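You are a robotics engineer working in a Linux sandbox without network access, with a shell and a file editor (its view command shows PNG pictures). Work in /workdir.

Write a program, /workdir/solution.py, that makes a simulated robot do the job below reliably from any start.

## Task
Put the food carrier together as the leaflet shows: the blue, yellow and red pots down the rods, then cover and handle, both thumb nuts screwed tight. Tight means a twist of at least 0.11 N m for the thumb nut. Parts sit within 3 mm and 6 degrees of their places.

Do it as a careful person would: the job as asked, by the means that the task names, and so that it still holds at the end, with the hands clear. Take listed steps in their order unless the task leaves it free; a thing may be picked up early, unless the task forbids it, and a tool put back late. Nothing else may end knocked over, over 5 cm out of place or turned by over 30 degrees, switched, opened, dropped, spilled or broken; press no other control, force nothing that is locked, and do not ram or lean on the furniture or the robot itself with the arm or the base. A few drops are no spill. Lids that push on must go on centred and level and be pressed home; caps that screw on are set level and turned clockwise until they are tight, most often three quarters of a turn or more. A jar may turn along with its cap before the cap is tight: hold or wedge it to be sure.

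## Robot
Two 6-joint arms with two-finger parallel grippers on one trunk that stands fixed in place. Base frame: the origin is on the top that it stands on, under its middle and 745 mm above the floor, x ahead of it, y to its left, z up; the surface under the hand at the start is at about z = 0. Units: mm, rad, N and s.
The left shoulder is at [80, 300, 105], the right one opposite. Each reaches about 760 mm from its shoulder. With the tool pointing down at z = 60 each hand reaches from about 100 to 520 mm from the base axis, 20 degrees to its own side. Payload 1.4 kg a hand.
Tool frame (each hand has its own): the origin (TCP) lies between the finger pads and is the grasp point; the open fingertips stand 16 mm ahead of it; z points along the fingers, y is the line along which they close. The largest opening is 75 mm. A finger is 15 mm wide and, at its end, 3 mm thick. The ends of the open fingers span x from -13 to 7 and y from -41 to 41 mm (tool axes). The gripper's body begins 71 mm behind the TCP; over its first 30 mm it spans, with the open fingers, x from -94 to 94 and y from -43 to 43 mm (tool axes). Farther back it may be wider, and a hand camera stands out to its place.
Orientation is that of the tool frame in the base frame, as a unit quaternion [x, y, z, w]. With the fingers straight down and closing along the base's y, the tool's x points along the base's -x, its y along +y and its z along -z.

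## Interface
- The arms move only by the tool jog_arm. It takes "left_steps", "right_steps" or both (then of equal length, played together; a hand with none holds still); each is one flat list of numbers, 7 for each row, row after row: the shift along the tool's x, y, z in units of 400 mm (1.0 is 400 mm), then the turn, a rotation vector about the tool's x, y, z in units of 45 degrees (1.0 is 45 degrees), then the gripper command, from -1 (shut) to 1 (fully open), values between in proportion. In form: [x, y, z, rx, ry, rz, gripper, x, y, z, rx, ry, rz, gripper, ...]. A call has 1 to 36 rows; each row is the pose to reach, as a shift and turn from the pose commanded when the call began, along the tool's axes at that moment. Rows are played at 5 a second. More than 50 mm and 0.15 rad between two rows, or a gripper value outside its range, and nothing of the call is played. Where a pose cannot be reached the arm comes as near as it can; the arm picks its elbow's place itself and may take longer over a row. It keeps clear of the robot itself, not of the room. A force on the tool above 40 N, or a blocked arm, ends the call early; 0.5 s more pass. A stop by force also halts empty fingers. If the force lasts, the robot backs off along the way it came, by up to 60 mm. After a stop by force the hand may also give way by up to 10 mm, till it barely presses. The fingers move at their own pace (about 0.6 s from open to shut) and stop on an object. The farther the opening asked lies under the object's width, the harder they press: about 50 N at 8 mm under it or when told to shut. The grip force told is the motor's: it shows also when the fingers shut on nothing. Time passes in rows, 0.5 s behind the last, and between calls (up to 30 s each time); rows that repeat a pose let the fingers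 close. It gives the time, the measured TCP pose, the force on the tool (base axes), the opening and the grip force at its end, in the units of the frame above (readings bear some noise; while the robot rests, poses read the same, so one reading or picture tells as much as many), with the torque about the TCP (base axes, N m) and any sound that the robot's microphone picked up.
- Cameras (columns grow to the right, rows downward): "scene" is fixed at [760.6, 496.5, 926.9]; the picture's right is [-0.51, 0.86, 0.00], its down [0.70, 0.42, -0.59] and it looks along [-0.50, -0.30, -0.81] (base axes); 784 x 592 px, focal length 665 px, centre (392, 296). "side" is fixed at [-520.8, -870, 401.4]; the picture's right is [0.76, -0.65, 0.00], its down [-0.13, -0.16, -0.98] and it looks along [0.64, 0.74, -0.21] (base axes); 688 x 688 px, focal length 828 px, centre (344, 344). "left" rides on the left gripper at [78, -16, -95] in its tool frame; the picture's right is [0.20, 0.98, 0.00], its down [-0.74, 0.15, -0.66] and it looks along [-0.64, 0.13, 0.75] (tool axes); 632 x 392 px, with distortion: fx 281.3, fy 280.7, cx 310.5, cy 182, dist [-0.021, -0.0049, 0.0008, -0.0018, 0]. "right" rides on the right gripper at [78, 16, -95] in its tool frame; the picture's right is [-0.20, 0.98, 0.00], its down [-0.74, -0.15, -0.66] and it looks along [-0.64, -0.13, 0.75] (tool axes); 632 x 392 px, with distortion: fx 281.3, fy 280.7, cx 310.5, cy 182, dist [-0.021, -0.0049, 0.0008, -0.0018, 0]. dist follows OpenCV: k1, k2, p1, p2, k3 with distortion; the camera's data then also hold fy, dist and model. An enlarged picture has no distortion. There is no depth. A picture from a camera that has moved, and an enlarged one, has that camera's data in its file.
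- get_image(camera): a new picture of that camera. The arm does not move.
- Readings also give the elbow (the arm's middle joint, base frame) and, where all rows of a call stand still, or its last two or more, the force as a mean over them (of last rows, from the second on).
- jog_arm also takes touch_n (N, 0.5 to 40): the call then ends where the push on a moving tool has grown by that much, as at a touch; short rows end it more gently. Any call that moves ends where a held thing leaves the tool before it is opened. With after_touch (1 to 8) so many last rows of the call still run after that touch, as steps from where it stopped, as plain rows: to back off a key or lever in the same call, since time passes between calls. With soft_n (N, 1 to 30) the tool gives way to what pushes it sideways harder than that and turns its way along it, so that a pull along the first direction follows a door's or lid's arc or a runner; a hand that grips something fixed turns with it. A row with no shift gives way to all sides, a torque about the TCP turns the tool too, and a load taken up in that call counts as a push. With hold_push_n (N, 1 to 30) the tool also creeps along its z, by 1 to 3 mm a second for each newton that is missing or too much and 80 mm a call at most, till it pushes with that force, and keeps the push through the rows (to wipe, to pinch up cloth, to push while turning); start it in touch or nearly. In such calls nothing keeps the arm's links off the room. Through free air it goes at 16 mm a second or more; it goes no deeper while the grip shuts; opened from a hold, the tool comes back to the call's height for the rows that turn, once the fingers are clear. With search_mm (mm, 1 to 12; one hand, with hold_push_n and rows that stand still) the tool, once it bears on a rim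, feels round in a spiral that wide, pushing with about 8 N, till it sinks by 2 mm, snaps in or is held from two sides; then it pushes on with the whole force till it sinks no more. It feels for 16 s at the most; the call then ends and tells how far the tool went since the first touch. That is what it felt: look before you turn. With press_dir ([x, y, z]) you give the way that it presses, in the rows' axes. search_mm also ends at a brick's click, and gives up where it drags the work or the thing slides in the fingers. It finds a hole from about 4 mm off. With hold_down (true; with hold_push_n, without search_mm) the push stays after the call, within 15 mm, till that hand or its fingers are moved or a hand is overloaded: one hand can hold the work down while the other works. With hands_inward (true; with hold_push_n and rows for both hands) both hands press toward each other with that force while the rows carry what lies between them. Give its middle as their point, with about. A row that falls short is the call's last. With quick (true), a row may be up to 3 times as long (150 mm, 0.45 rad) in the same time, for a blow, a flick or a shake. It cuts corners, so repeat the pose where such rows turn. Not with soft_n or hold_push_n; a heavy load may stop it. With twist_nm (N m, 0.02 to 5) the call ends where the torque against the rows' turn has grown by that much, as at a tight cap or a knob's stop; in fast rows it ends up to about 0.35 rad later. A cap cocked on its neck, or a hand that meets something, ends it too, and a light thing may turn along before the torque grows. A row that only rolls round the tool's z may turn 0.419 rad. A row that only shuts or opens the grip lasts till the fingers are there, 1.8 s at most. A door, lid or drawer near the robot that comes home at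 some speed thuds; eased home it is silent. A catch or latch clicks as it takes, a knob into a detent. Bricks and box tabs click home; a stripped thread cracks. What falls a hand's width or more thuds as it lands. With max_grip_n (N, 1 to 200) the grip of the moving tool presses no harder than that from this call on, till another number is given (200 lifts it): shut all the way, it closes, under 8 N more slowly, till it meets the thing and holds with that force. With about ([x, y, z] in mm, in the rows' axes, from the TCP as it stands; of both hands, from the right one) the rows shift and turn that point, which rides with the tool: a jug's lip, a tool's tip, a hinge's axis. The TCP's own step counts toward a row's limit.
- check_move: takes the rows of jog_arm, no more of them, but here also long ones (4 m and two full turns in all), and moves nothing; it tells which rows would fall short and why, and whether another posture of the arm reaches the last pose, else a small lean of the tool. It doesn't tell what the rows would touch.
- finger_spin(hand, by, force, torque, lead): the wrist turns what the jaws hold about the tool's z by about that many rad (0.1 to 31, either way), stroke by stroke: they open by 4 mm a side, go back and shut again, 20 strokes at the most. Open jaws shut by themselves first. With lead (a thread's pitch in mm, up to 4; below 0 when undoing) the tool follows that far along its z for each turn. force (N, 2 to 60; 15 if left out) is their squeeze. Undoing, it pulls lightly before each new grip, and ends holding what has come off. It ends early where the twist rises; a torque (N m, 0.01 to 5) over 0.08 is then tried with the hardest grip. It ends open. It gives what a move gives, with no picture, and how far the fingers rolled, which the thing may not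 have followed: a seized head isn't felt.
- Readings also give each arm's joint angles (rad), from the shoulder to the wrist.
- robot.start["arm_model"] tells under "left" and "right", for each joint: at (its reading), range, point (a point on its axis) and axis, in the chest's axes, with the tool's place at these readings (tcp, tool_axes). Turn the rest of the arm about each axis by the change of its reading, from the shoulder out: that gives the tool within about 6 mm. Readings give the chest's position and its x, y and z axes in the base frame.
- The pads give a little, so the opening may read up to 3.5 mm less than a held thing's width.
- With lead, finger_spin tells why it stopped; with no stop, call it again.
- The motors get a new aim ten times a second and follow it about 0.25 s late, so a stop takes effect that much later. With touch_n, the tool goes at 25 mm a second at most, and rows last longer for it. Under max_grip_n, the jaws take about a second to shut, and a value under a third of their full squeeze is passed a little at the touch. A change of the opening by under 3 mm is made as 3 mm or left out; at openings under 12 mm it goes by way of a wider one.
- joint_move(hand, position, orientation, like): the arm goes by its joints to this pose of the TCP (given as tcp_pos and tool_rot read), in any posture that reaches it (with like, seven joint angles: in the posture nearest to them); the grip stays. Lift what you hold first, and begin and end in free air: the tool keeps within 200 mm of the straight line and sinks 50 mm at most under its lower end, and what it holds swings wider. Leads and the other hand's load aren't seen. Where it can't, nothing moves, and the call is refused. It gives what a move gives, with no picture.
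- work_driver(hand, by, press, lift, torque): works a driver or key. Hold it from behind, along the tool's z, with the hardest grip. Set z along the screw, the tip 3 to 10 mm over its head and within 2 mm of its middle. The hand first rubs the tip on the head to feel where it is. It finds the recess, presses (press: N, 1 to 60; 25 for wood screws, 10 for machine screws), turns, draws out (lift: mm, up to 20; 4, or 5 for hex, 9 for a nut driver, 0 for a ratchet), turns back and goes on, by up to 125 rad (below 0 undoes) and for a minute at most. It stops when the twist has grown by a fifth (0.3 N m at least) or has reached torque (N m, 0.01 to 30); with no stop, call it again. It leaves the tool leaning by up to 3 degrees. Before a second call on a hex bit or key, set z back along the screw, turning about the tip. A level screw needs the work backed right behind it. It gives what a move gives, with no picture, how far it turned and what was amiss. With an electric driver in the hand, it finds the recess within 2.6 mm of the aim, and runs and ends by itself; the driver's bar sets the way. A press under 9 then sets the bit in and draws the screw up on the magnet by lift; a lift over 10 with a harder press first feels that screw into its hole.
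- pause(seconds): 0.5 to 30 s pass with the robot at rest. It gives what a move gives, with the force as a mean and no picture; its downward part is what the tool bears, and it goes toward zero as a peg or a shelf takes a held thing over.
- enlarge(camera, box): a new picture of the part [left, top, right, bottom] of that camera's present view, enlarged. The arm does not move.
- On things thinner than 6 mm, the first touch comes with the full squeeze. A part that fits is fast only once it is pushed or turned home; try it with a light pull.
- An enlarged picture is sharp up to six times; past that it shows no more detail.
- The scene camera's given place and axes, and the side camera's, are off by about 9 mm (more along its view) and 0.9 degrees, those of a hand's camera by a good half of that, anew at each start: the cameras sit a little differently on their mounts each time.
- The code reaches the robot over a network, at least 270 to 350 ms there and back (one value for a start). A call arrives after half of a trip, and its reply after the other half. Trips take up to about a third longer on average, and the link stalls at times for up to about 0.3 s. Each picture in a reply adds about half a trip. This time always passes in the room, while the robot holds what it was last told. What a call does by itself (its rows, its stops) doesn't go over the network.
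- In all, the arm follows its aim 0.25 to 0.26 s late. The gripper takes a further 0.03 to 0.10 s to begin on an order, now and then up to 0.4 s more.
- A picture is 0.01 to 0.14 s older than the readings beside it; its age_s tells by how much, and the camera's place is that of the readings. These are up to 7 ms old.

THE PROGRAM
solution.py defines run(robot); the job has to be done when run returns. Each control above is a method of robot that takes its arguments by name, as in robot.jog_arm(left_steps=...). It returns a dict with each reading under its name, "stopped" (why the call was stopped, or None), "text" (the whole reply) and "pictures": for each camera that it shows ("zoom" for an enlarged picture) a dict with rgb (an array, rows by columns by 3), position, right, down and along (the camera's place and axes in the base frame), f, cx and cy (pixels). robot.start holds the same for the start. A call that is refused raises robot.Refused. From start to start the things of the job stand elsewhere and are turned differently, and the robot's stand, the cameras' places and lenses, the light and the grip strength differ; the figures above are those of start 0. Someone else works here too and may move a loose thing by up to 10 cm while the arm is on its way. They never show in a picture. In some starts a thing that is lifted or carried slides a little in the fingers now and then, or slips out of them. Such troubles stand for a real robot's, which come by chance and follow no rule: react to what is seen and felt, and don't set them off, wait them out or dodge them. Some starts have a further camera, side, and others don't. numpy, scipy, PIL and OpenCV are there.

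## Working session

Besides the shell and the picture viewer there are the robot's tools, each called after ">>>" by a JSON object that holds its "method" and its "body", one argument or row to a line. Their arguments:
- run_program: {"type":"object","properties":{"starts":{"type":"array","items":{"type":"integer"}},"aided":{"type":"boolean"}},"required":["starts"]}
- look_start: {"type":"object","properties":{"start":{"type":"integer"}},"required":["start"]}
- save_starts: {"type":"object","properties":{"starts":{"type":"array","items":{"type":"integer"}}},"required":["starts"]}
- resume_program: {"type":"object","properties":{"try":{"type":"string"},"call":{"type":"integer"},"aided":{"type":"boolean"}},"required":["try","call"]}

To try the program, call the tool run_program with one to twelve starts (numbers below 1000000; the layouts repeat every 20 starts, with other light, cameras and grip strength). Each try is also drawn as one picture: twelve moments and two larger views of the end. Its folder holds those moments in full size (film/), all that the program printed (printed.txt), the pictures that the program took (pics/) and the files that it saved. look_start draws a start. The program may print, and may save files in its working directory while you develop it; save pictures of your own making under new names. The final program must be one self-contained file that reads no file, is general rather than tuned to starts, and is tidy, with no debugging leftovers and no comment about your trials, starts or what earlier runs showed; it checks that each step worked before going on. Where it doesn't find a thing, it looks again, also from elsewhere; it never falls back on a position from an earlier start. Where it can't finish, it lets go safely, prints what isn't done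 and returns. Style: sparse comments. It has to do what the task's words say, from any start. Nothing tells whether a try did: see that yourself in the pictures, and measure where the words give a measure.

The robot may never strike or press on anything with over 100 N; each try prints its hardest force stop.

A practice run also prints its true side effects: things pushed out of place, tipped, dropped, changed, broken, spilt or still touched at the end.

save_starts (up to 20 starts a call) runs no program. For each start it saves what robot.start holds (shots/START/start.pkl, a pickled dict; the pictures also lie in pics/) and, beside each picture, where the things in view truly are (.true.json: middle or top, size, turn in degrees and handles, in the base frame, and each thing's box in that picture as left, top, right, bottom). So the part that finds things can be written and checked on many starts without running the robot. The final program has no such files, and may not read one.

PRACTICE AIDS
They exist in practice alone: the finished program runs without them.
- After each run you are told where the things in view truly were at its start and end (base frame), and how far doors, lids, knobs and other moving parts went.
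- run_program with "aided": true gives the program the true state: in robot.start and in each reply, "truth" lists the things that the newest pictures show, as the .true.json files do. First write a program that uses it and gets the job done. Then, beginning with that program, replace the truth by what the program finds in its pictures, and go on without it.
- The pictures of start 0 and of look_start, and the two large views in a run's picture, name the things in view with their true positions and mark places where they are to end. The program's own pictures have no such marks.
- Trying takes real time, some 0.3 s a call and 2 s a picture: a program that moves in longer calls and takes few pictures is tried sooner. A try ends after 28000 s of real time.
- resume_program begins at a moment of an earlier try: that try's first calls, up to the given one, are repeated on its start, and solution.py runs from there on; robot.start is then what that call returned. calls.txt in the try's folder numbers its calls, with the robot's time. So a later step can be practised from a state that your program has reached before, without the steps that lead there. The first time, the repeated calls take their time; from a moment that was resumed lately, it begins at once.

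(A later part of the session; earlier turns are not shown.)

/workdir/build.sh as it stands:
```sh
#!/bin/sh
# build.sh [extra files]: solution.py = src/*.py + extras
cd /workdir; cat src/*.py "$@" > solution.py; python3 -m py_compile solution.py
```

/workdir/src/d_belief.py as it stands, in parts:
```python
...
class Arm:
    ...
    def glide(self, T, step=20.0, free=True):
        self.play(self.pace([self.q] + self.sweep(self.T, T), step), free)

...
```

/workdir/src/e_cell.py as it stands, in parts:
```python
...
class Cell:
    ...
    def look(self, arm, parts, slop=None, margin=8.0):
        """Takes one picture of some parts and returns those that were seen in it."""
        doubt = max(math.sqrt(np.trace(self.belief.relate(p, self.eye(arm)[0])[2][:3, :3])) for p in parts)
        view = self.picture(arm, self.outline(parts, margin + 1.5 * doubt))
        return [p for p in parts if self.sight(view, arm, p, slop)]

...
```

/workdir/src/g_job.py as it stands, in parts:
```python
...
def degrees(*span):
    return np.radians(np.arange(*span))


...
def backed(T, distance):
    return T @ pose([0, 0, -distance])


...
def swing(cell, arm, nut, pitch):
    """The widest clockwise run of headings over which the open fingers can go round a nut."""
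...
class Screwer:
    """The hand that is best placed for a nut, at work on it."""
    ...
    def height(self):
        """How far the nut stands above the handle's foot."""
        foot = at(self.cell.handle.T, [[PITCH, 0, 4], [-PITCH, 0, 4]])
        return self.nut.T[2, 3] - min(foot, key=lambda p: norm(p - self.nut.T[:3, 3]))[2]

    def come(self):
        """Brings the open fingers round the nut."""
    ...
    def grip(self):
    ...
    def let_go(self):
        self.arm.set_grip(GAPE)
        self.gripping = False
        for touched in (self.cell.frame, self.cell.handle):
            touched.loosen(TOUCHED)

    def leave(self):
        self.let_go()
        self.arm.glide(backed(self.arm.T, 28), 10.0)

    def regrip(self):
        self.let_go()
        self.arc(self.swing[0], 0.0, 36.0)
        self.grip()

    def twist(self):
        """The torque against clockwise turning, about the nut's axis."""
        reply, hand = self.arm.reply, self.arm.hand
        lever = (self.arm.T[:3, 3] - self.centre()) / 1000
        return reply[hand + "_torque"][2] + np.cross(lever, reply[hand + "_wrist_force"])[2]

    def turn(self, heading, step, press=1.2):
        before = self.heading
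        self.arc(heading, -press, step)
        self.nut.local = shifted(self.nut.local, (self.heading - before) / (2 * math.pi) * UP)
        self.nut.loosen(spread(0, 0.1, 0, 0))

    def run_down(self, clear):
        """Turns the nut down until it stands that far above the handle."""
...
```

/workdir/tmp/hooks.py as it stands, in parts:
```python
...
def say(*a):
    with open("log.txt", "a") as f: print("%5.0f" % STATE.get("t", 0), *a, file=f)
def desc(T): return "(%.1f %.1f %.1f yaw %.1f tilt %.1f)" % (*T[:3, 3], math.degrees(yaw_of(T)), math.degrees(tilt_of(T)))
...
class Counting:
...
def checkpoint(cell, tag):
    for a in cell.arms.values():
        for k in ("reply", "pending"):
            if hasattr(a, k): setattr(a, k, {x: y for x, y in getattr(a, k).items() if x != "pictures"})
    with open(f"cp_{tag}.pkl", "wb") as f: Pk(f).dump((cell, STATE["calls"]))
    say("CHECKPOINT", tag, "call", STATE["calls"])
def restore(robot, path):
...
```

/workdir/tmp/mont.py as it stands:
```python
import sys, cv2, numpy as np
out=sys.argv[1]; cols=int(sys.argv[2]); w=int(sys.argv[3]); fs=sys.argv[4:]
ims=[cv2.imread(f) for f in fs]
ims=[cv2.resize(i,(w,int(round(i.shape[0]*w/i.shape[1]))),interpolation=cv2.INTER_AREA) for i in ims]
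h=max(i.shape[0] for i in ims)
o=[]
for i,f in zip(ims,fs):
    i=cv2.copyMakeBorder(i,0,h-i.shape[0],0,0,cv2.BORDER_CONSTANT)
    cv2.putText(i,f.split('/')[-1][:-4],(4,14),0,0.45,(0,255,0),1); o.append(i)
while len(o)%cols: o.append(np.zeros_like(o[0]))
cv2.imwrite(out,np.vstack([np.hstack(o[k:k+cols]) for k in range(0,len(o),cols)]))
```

```bash
cd /workdir && cat > tmp/exp.py <<'E'
def creep(w, n, step=12, press=1.2, limit=0.3):
    for k in range(n):
        if w.heading - math.radians(step) < w.swing[-1]:
            w.regrip(); say("regrip: twist %.3f" % w.twist())
        w.turn(w.heading - math.radians(step), 8.0, press)
        if w.twist() > limit: break
    w.let_go(); w.look(w.arm); say("end: height %.2f" % w.height(), desc(w.cell.frame.T), desc(w.cell.handle.local))
    w.arm.glide(backed(w.arm.T, 28), 10.0)

def run(robot):
    robot = Counting(robot)
    cell = restore(robot, "/workdir/runs/022_start0/cp_both.pkl")
    ws = []
    for k, nut in enumerate(cell.nuts):
        w = Screwer(cell, nut); ws.append(w)
        say("SCREWER", w.arm.hand, math.degrees(w.pitch), np.degrees(w.swing[[0, -1]]))
        w.come(); w.grip(); w.run_down(1.2); w.leave()
        checkpoint((cell), f"down{k}")
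    for w in (ws[1], ws[0], ws[1], ws[0]):
        say("TIGHTEN", w.nut.name)
        w.come(); w.grip(); say("grip twist %.3f" % w.twist()); creep(w, 60, limit=0.2)
E
./build.sh tmp/hooks.py tmp/exp.py
```

```text
(no output)
```

>>> {"method": "resume_program", "body": {
  "try": "022_start0",
  "call": 389
}}

```text
start 0: the program ran to its end; ended at 1737 s after 393 calls; force stops 0; side effects: none; picture: runs/025_start0/film.png
truly, at the start (base frame, mm): carrier frame middle [389.0, 76.0, 76.0], turned 127.0 degrees; blue enamel pot middle [320.0, -133.0, 27.0], turned 0.0 degrees; yellow enamel pot middle [308.0, 550.0, 27.0], turned 0.0 degrees; red enamel pot middle [307.0, 400.0, 27.0], turned 0.0 degrees; enamel cover middle [320.0, -283.0, 20.0], turned 0.0 degrees; carrying handle middle [442.0, 475.0, 32.0], turned -90.0 degrees; thumb nut middle [452.0, -148.0, 13.0], turned -90.0 degrees; thumb nut middle [452.0, -228.0, 13.0], turned -90.0 degrees; cover tray middle [355.0, -208.0, 6.0], turned -90.0 degrees; pot tray middle [342.0, 475.0, 6.0], turned -90.0 degrees; food carrier leaflet middle [605.0, 127.0, 133.0], turned -90.0 degrees; linen tray middle [505.0, -203.0, -157.0], turned -90.0 degrees; brown carton front bottom flap middle [86.0, 237.0, -161.0], turned to 0.0 degrees (shut 90.0, open 0.0)
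truly, at the end (base frame, mm): carrier frame middle [385.0, 76.0, 76.0], turned 106.0 degrees; blue enamel pot middle [384.0, 75.0, 27.0], turned -74.0 degrees; yellow enamel pot middle [384.0, 75.0, 67.0], turned -74.0 degrees; red enamel pot middle [384.0, 75.0, 107.0], turned -73.0 degrees; enamel cover middle [384.0, 75.0, 137.0], turned 106.0 degrees; carrying handle middle [384.0, 76.0, 164.0], turned 105.0 degrees; thumb nut middle [365.0, 145.0, 149.0], turned 128.0 degrees; thumb nut middle [405.0, 7.0, 149.0], turned -10.0 degrees; food carrier leaflet middle [605.0, 127.0, 133.0], turned -90.0 degrees; cover tray middle [355.0, -208.0, 6.0], turned -90.0 degrees; pot tray middle [342.0, 475.0, 6.0], turned -90.0 degrees; balcony door left sash middle [289.0, 741.0, 362.0], slid to 0.0 (shut 0.0, open 600.0); linen tray middle [505.0, -203.0, -157.0], turned -90.0 degrees
truly, parts that move: brown carton front bottom flap turns from 90 (shut) to 0 (open) degrees: 0 at the start, 0 to 0 on the way, 0 at the end; balcony door left sash slides from 0 (shut) to 600 (open) mm: 0 at the start, 0 to 0 on the way, 0 at the end
```

```bash
cd /workdir; grep -E "SCREWER|TIGHTEN|turn |end:|regrip|grip twist|CHECK|!!|SOUND" runs/025_start0/log.txt | sed -E 's/ None//; s/ gap.*frame \(([-0-9.]+) ([-0-9.]+) [-0-9.]+ yaw ([-0-9.]+).*feet/ fr \1 \2 \3 feet/' | cut -c1-150
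```

```text
    0 SCREWER right 40.0 [100.4  20.4]
  691 turn right 80 of 80 twist 0.065 lag -0.3 height 5.72 F [-1.1 -2.4 -0.5] fr 389.4 75.4 126.8 feet [137.46 136.97]
  708 turn right 80 of 80 twist 0.091 lag -0.1 height 5.07 F [-1.6 -3.2 -0.1] fr 389.3 75.2 126.1 feet [137.9  137.22]
  723 turn right 80 of 80 twist 0.081 lag -0.1 height 4.92 F [ 0.6  0.  -0.1] fr 389.1 74.8 125.4 feet [137.86 137.17]
  738 turn right 80 of 80 twist 0.090 lag -0.1 height 4.81 F [-1.3 -1.9  0.1] fr 389.1 74.4 125.3 feet [137.77 137.08]
  752 turn right 80 of 80 twist 0.040 lag 0.2 height 4.71 F [-2.7 -4.  -0.3] fr 389.1 74.0 125.3 feet [137.65 136.98]
  768 turn right 80 of 80 twist 0.096 lag 0.1 height 4.60 F [-4.7 -5.3 -3.4] fr 388.9 73.9 125.2 feet [137.55 136.91]
  782 turn right 80 of 80 twist 0.004 lag -0.1 height 4.40 F [-1.  -0.9 -0.7] fr 388.9 73.9 125.2 feet [137.56 136.83]
  796 turn right 80 of 80 twist 0.105 lag 0.1 height 4.26 F [-3.2 -4.8 -0.9] fr 388.5 73.6 125.1 feet [137.47 136.66]
  816 turn right 79 of 80 twist 0.116 lag 0.5 height 4.04 F [-4.2 -4.9 -0.2] fr 388.3 73.5 125.0 feet [137.45 136.47]
  830 turn right 80 of 80 twist -0.040 lag -0.0 height 3.88 F [-2.5 -3.  -1.3] fr 387.7 73.8 125.1 feet [137.39 136.53]
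  845 turn right 80 of 80 twist 0.064 lag 0.1 height 3.69 F [2.4 1.5 0.9] fr 387.8 73.6 125.0 feet [137.37 136.55]
  862 turn right 80 of 80 twist 0.019 lag 0.2 height 3.50 F [-0.7 -1.8  0.6] fr 387.9 73.3 124.8 feet [137.37 136.53]
  879 turn right 80 of 80 twist 0.061 lag 0.3 height 3.31 F [-0.5 -0.3  0. ] fr 387.7 73.1 124.7 feet [137.34 136.53]
  894 turn right 80 of 80 twist 0.054 lag 0.4 height 3.06 F [-0.1 -0.7 -0.6] fr 387.7 73.2 124.6 feet [137.37 136.52]
  914 turn right 80 of 80 twist 0.080 lag 0.2 height 2.90 F [ 0.2 -1.5  0.6] fr 387.4 73.0 124.5 feet [137.33 136.54]
  927 turn right 80 of 80 twist 0.029 lag 0.1 height 2.70 F [ 0.6  0.4 -0.2] fr 387.5 72.7 124.3 feet [137.34 136.49]
  941 turn right 80 of 80 twist 0.075 lag 0.3 height 2.48 F [-0.1 -1.1  0.8] fr 387.3 72.6 124.2 feet [137.36 136.47]
  956 turn right 80 of 80 twist 0.066 lag 0.4 height 2.26 F [-1.5 -1.5  0.3] fr 387.1 72.8 124.3 feet [137.36 136.49]
  971 turn right 80 of 80 twist 0.053 lag 0.2 height 2.07 F [-2.8 -3.  -0.2] fr 387.3 72.4 124.1 feet [137.34 136.44]
  986 turn right 80 of 80 twist 0.059 lag 0.2 height 1.93 F [-1.5 -1.9 -0.6] fr 387.0 72.4 124.0 feet [137.27 136.42]
  999 turn right 80 of 80 twist 0.098 lag -0.1 height 1.70 F [-0.2 -1.3  0.9] fr 387.3 72.3 123.8 feet [137.3  136.43]
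 1016 turn right 80 of 80 twist 0.132 lag 0.0 height 1.45 F [-2.8 -3.9 -0.1] fr 387.3 71.8 123.6 feet [137.35 136.41]
 1035 turn right 80 of 80 twist 0.051 lag 0.2 height 1.26 F [-2.2 -2.4  0.9] fr 387.0 71.5 123.2 feet [137.34 136.4 ]
 1048 CHECKPOINT down0 call 544
 1048 SCREWER left 29.999999999999996 [ 34.52 -95.48]
 1077 turn left 130 of 130 twist 0.041 lag 0.2 height 4.99 F [-0.2  0.2  1.4] fr 387.3 71.9 122.6 feet [137.68 137.  ]
 1095 turn left 130 of 130 twist 0.053 lag -0.1 height 4.59 F [-0.8  0.2 -0.3] fr 387.4 72.0 122.5 feet [137.73 137.05]
 1113 turn left 130 of 130 twist 0.107 lag 0.4 height 4.22 F [-3.3  0.5  0.7] fr 387.5 72.2 122.5 feet [137.73 137.08]
 1131 turn left 130 of 130 twist 0.061 lag 0.3 height 3.88 F [-2.1 -0.8 -0.6] fr 387.4 72.1 122.5 feet [137.84 137.08]
 1148 turn left 131 of 130 twist -0.014 lag -0.5 height 3.62 F [-1.  -1.  -0.6] fr 387.6 72.3 122.5 feet [137.87 137.02]
 1166 turn left 130 of 130 twist 0.043 lag -0.0 height 3.29 F [-0.6 -1.3  1.6] fr 387.3 72.3 122.5 feet [137.91 136.99]
 1184 turn left 130 of 130 twist -0.005 lag -0.3 height 3.01 F [-1.  -0.2 -0.1] fr 387.3 72.3 122.5 feet [138.   136.93]
 1202 turn left 130 of 130 twist 0.029 lag -0.3 height 2.65 F [-3.2 -0.3 -0.3] fr 387.1 72.2 122.4 feet [137.91 136.95]
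 1221 turn left 130 of 130 twist 0.052 lag -0.1 height 2.31 F [-2.2  0.6 -0.4] fr 387.2 72.3 122.4 feet [137.87 136.94]
 1239 turn left 129 of 130 twist 0.023 lag 0.8 height 1.92 F [-2.5  0.2 -0.1] fr 387.1 72.3 122.3 feet [137.86 136.99]
 1257 turn left 130 of 130 twist -0.005 lag 0.3 height 1.59 F [-0.9  0.   0.7] fr 387.2 72.5 122.4 feet [137.89 136.98]
 1274 turn left 130 of 130 twist 0.056 lag -0.2 height 1.25 F [-0.9  0.8 -0.1] fr 387.2 72.5 122.4 feet [137.94 136.98]
 1288 turn left 22 of 23 twist 0.083 lag 0.4 height 1.20 F [-0.7 -0.7 -1.3] fr 387.1 72.3 122.4 feet [137.89 137.02]
 1298 turn left 40 of 41 twist 0.032 lag 0.2 height 1.20 F [ 1.2 -0.4  2.3] fr 387.0 72.4 122.4 feet [137.79 136.95]
 1308 turn left 37 of 37 twist 0.069 lag 0.1 height 1.20 F [ 0.8 -1.7  0.9] fr 387.1 72.3 122.3 feet [137.72 136.88]
 1319 CHECKPOINT down1 call 631
 1319 TIGHTEN second thumb nut
 1329 grip twist -0.002
 1333 turn left 12 of 12 twist 0.060 lag -0.1 height 1.15 F [ 2.5 -2.7  2.5] fr 387.4 72.5 122.4 feet [137.65 136.94]
 1337 turn left 12 of 12 twist 0.055 lag 0.0 height 1.12 F [ 0.9 -2.5  1.3] fr 387.4 72.5 122.4 feet [137.65 136.94]
 1341 turn left 12 of 12 twist 0.047 lag 0.1 height 1.09 F [ 1.3 -3.1  1.4] fr 387.4 72.5 122.4 feet [137.65 136.94]
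 1344 turn left 12 of 12 twist 0.013 lag 0.1 height 1.05 F [ 0.4 -0.6  1.4] fr 387.4 72.5 122.4 feet [137.65 136.94]
 1348 turn left 11 of 12 twist 0.032 lag 0.6 height 1.02 F [ 0.4 -0.5  1.6] fr 387.4 72.5 122.4 feet [137.65 136.94]
 1352 turn left 11 of 12 twist 0.099 lag 0.6 height 0.99 F [-3.2  0.2  0. ] fr 387.4 72.5 122.4 feet [137.65 136.94]
 1355 turn left 12 of 12 twist 0.002 lag 0.5 height 0.96 F [ 0.3 -0.8  1.2] fr 387.4 72.5 122.4 feet [137.65 136.94]
 1359 turn left 12 of 12 twist 0.013 lag 0.2 height 0.93 F [-1.2  0.7  1.7] fr 387.4 72.5 122.4 feet [137.65 136.94]
 1363 turn left 11 of 12 twist 0.065 lag 0.8 height 0.89 F [-3.1  0.7  0. ] fr 387.4 72.5 122.4 feet [137.65 136.94]
 1367 turn left 12 of 12 twist 0.046 lag 0.2 height 0.86 F [ 0.9 -1.2  2.9] fr 387.4 72.5 122.4 feet [137.65 136.94]
 1370 turn left 11 of 12 twist 0.087 lag 0.5 height 0.83 F [-1.2  0.  -0.6] fr 387.4 72.5 122.4 feet [137.65 136.94]
 1381 regrip: twist -0.018
 1384 turn left 11 of 12 twist 0.061 lag 0.6 height 0.77 F [ 0.1 -0.2 -0.4] fr 387.4 72.4 122.3 feet [137.61 137.  ]
 1388 turn left 11 of 12 twist 0.080 lag 0.8 height 0.74 F [ 1.8 -3.6  2.6] fr 387.4 72.4 122.3 feet [137.61 137.  ]
 1392 turn left 11 of 12 twist 0.062 lag 0.8 height 0.71 F [ 0.3 -0.5  0.2] fr 387.4 72.4 122.3 feet [137.61 137.  ]
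 1396 turn left 11 of 12 twist 0.086 lag 0.6 height 0.68 F [-0.1 -1.3  2. ] fr 387.4 72.4 122.3 feet [137.61 137.  ]
 1399 turn left 11 of 12 twist -0.001 lag 0.8 height 0.65 F [-1.4  0.6 -0.1] fr 387.4 72.4 122.3 feet [137.61 137.  ]
 1403 turn left 11 of 12 twist 0.040 lag 0.8 height 0.62 F [ 0.8 -0.5  0.7] fr 387.4 72.4 122.3 feet [137.61 137.  ]
 1406 turn left 11 of 12 twist 0.022 lag 0.7 height 0.58 F [-0.5 -0.1 -0.7] fr 387.4 72.4 122.3 feet [137.61 137.  ]
 1410 turn left 12 of 12 twist 0.015 lag 0.5 height 0.55 F [-1.6  0.   0.1] fr 387.4 72.4 122.3 feet [137.61 137.  ]
 1414 turn left 12 of 12 twist 0.022 lag 0.5 height 0.52 F [-0.5  0.2 -0.2] fr 387.4 72.4 122.3 feet [137.61 137.  ]
 1418 turn left 11 of 12 twist 0.077 lag 0.7 height 0.49 F [ 1.  -1.7  0.4] fr 387.4 72.4 122.3 feet [137.61 137.  ]
 1422 turn left 12 of 12 twist 0.087 lag 0.3 height 0.46 F [-3.5  0.5  0.1] fr 387.4 72.4 122.3 feet [137.61 137.  ]
 1432 regrip: twist -0.005
 1436 turn left 12 of 12 twist 0.105 lag 0.4 height 0.86 F [ 3.3 -2.4  3.3] fr 386.7 71.5 121.5 feet [137.5  136.95]
 1439 turn left 11 of 12 twist 0.085 lag 0.7 height 0.83 F [ 0.9 -0.8  0.4] fr 386.7 71.5 121.5 feet [137.5  136.95]
 1443 turn left 11 of 12 twist 0.026 lag 0.7 height 0.80 F [0.4 0.7 0.7] fr 386.7 71.5 121.5 feet [137.5  136.95]
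 1447 turn left 12 of 12 twist 0.106 lag 0.4 height 0.76 F [-0.9 -0.9 -0.3] fr 386.7 71.5 121.5 feet [137.5  136.95]
 1450 turn left 11 of 12 twist 0.077 lag 0.8 height 0.73 F [-1.2  1.1  0.2] fr 386.7 71.5 121.5 feet [137.5  136.95]
 1454 turn left 11 of 12 twist 0.019 lag 0.7 height 0.70 F [-0.9  0.8 -0.8] fr 386.7 71.5 121.5 feet [137.5  136.95]
 1458 turn left 11 of 12 twist 0.084 lag 0.8 height 0.67 F [-0.9 -0.1 -0.1] fr 386.7 71.5 121.5 feet [137.5  136.95]
 1461 turn left 11 of 12 twist 0.117 lag 0.9 height 0.64 F [-1.5  0.1 -0.2] fr 386.7 71.5 121.5 feet [137.5  136.95]
 1465 turn left 11 of 12 twist 0.109 lag 0.8 height 0.61 F [-2.3  1.5  1.2] fr 386.7 71.5 121.5 feet [137.5  136.95]
 1469 turn left 11 of 12 twist 0.200 lag 0.8 height 0.58 F [-4.4  0.7 -0.8] fr 386.7 71.5 121.5 feet [137.5  136.95]
 1472 turn left 11 of 12 twist 0.140 lag 1.2 height 0.55 F [1.4 0.4 1.1] fr 386.7 71.5 121.5 feet [137.5  136.95]
 1484 regrip: twist -0.008
 1488 turn left 10 of 12 twist 0.185 lag 1.6 height 0.89 F [ 1.5 -2.5  2.9] fr 387.0 71.2 120.6 feet [137.71 136.98]
 1492 turn left 10 of 12 twist 0.246 lag 2.0 height 0.86 F [ 1.  -1.1  0.7] fr 387.0 71.2 120.6 feet [137.71 136.98]
 1493 end: height 0.86 (386.4 71.3 0.2 yaw 119.7 tilt 0.3) (0.8 -1.2 137.1 yaw 178.4 tilt 0.4)
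 1496 TIGHTEN first thumb nut
 1516 grip twist -0.041
 1520 turn right 12 of 12 twist 0.085 lag -0.1 height 0.57 F [-2.1 -1.  -2.1] fr 385.9 71.3 119.7 feet [137.82 136.66]
 1523 turn right 12 of 12 twist 0.044 lag -0.2 height 0.54 F [-0.9 -0.5 -0.4] fr 385.9 71.3 119.7 feet [137.82 136.66]
 1527 turn right 12 of 12 twist 0.044 lag -0.2 height 0.50 F [2.8 1.2 2.2] fr 385.9 71.3 119.7 feet [137.82 136.66]
 1530 turn right 12 of 12 twist 0.020 lag 0.1 height 0.47 F [2.  0.1 1.1] fr 385.9 71.3 119.7 feet [137.82 136.66]
 1534 turn right 12 of 12 twist 0.015 lag -0.1 height 0.44 F [ 0.2 -1.  -0.9] fr 385.9 71.3 119.7 feet [137.82 136.66]
 1537 turn right 12 of 12 twist 0.025 lag 0.2 height 0.40 F [ 0.  -1.   0.6] fr 385.9 71.3 119.7 feet [137.82 136.66]
 1548 regrip: twist 0.093
 1552 turn right 12 of 12 twist -0.014 lag 0.3 height 0.30 F [-3.3 -1.1  0.5] fr 385.9 70.9 119.0 feet [137.83 136.71]
 1556 turn right 12 of 12 twist 0.119 lag -0.4 height 0.27 F [4.7 0.9 2.5] fr 385.9 70.9 119.0 feet [137.83 136.71]
 1560 turn right 12 of 12 twist -0.051 lag -0.1 height 0.24 F [-2.5 -2.4 -4.4] fr 385.9 70.9 119.0 feet [137.83 136.71]
 1563 turn right 12 of 12 twist 0.113 lag 0.4 height 0.20 F [2.6 0.1 0.4] fr 385.9 70.9 119.0 feet [137.83 136.71]
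 1567 turn right 12 of 12 twist 0.117 lag 0.5 height 0.17 F [2.3 0.5 2.2] fr 385.9 70.9 119.0 feet [137.83 136.71]
 1570 turn right 12 of 12 twist 0.131 lag 0.3 height 0.14 F [-1.5 -3.1 -0.4] fr 385.9 70.9 119.0 feet [137.83 136.71]
 1583 regrip: twist -0.038
 1587 turn right 12 of 12 twist 0.162 lag 0.1 height 0.36 F [5.8 2.4 4.2] fr 386.0 70.6 118.5 feet [137.63 136.85]
 1591 turn right 12 of 12 twist 0.071 lag 0.0 height 0.32 F [1.6 0.1 1.3] fr 386.0 70.6 118.5 feet [137.63 136.85]
 1595 turn right 12 of 12 twist -0.002 lag 0.1 height 0.29 F [-2.7 -2.5 -0.1] fr 386.0 70.6 118.5 feet [137.63 136.85]
 1598 turn right 12 of 12 twist 0.080 lag 0.4 height 0.26 F [2.2 0.6 1.7] fr 386.0 70.6 118.5 feet [137.63 136.85]
 1602 turn right 12 of 12 twist 0.108 lag 0.2 height 0.23 F [ 1.4 -0.5  1. ] fr 386.0 70.6 118.5 feet [137.63 136.85]
 1605 turn right 12 of 12 twist 0.049 lag 0.1 height 0.19 F [-2.5 -3.8  0.2] fr 386.0 70.6 118.5 feet [137.63 136.85]
 1616 regrip: twist 0.014
 1620 turn right 12 of 12 twist 0.174 lag 0.2 height 0.42 F [4.8 1.3 2.8] fr 386.3 69.9 117.7 feet [137.54 136.8 ]
 1624 turn right 12 of 12 twist 0.169 lag 0.4 height 0.39 F [3.1 1.1 1.9] fr 386.3 69.9 117.7 feet [137.54 136.8 ]
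 1628 turn right 11 of 12 twist 0.108 lag 0.8 height 0.35 F [1.6 1.4 1.3] fr 386.3 69.9 117.7 feet [137.54 136.8 ]
 1631 turn right 11 of 12 twist 0.107 lag 0.7 height 0.32 F [-1.2 -1.1 -1.7] fr 386.3 69.9 117.7 feet [137.54 136.8 ]
 1635 turn right 11 of 12 twist 0.101 lag 0.5 height 0.29 F [-0.4 -0.6 -0.9] fr 386.3 69.9 117.7 feet [137.54 136.8 ]
 1638 turn right 11 of 12 twist 0.117 lag 1.0 height 0.26 F [-1.  -1.8 -0.4] fr 386.3 69.9 117.7 feet [137.54 136.8 ]
 1651 regrip: twist 0.024
 1655 turn right 11 of 12 twist 0.034 lag 0.5 height 0.47 F [-0.7 -0.9  0. ] fr 386.3 69.7 117.5 feet [137.44 136.9 ]
 1659 turn right 12 of 12 twist 0.159 lag 0.3 height 0.44 F [4.2 2.5 2. ] fr 386.3 69.7 117.5 feet [137.44 136.9 ]
 1663 turn right 11 of 12 twist 0.093 lag 1.0 height 0.41 F [ 0.3 -0.4 -0.4] fr 386.3 69.7 117.5 feet [137.44 136.9 ]
 1666 turn right 11 of 12 twist 0.172 lag 0.6 height 0.37 F [ 1.8 -0.3 -0.1] fr 386.3 69.7 117.5 feet [137.44 136.9 ]
 1670 turn right 11 of 12 twist 0.170 lag 1.1 height 0.34 F [6.3 4.  4.3] fr 386.3 69.7 117.5 feet [137.44 136.9 ]
 1673 turn right 11 of 12 twist 0.176 lag 1.0 height 0.31 F [-0.1 -2.4 -0.3] fr 386.3 69.7 117.5 feet [137.44 136.9 ]
 1676 turn right 10 of 12 twist 0.281 lag 1.7 height 0.29 F [ 0.8 -1.1 -0.5] fr 386.3 69.7 117.5 feet [137.44 136.9 ]
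 1678 end: height 0.15 (386.9 70.4 0.3 yaw 117.1 tilt 0.1) (0.1 -1.1 137.4 yaw 178.8 tilt 0.1)
 1681 TIGHTEN second thumb nut
 1700 grip twist 0.029
 1704 turn left 10 of 12 twist 0.288 lag 1.9 height 0.79 F [ 1.4 -1.6  1.7] fr 386.8 70.2 116.6 feet [137.26 137.06]
 1706 end: height 0.92 (386.1 70.1 0.3 yaw 115.1 tilt 0.2) (0.7 -1.2 137.1 yaw 178.2 tilt 0.2)
 1709 TIGHTEN first thumb nut
 1728 grip twist 0.037
 1732 turn right 10 of 12 twist 0.298 lag 2.4 height 0.37 F [ 0.6 -0.4  2.1] fr 385.8 70.1 115.0 feet [137.29 136.8 ]
 1734 end: height 0.49 (385.3 73.3 0.3 yaw 105.9 tilt 0.3) (0.8 -1.6 137.2 yaw 178.8 tilt 0.2)
```

```bash
cd /workdir
ls -l --time-style=full-iso runs/025_start0/ | awk '{print $7, $9}' | sort | awk 'NR%25==1' | head -20; ls -l --time-style=full-iso runs/023_start*/printed.txt runs/022_start0/printed.txt runs/024_start2/printed.txt| awk '{print $6,$7,$9}'; uptime; python3 - <<'E'
import json
d=json.load(open('/workdir/shots/0/pics/000_scene.true.json'))
for t in (d if isinstance(d,list) else d.get('things',d)): 
    if 'tray' in str(t.get('name')) or 'leaf' in str(t.get('name')): print(t)
E
ls runs/020_start0/pics | sed -n '1p;$p'; ls runs/020_start0/pics | grep -E "^(407|428|508)"
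```

```text
 
01:54:45.037794188 o020.jpg
01:58:14.804514615 o045.jpg
02:01:19.975329488 o070.jpg
02:04:44.236467213 o094.jpg
02:08:46.141472464 o119.jpg
02:16:35.315572439 o143.jpg
02:22:49.275782519 o168.jpg
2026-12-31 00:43:37.977150085 runs/022_start0/printed.txt
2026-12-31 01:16:22.459939772 runs/023_start1/printed.txt
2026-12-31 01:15:13.969909224 runs/023_start2/printed.txt
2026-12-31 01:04:57.365196846 runs/023_start3/printed.txt
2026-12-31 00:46:29.637156359 runs/023_start4/printed.txt
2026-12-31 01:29:47.221251299 runs/024_start2/printed.txt
 02:25:11 up  6:18,  0 users,  load average: 0.02, 0.02, 0.00
{'name': 'cover tray', 'centre': [355.0, -208.0, 6.0], 'size': [310.0, 290.0, 12.0], 'yaw': -90.0, 'tilt': 0, 'foot_top_z': [0.0, 12.0], 'box': [32, 195, 279, 382]}
{'name': 'pot tray', 'centre': [342.0, 475.0, 6.0], 'size': [310.0, 290.0, 12.0], 'yaw': -90.0, 'tilt': 0, 'foot_top_z': [0.0, 12.0], 'box': [379, 351, 659, 592]}
{'name': 'food carrier leaflet', 'centre': [605.0, 127.0, 133.0], 'size': [420.0, 193.0, 265.0], 'yaw': -90.0, 'tilt': 0, 'foot_top_z': [0.0, 265.0], 'box': [0, 366, 378, 592]}
{'name': 'linen tray', 'centre': [505.0, -203.0, -157.0], 'size': [250.0, 290.0, 12.0], 'yaw': -90.0, 'tilt': 0, 'foot_top_z': [-163.0, -151.0]}
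309_zoom.json
552_zoom.png
407_zoom.json
407_zoom.png
428_zoom.json
428_zoom.png
508_zoom.json
508_zoom.png
```

```bash
cd /workdir && for s in 1 2 3 4; do ls -l --time-style=full-iso runs/023_start$s/o*.jpg | awk '{print substr($7,1,8)}' | sort | sed -n '1p;100p;200p;300p;$p' | tr '\n' ' '; echo; done; rm -f tmp/a.png; python3 tmp/mont.py tmp/a.png 3 520 runs/020_start0/pics/407_zoom.png runs/020_start0/pics/428_zoom.png runs/020_start0/pics/508_zoom.png
```

```text
00:45:30 00:48:18 00:49:13 00:50:48 01:16:15 
00:45:30 00:47:55 00:49:25 00:51:16 01:15:09 
00:45:30 00:48:29 00:50:02 00:52:02 01:00:36 
00:45:31 00:45:38 
```

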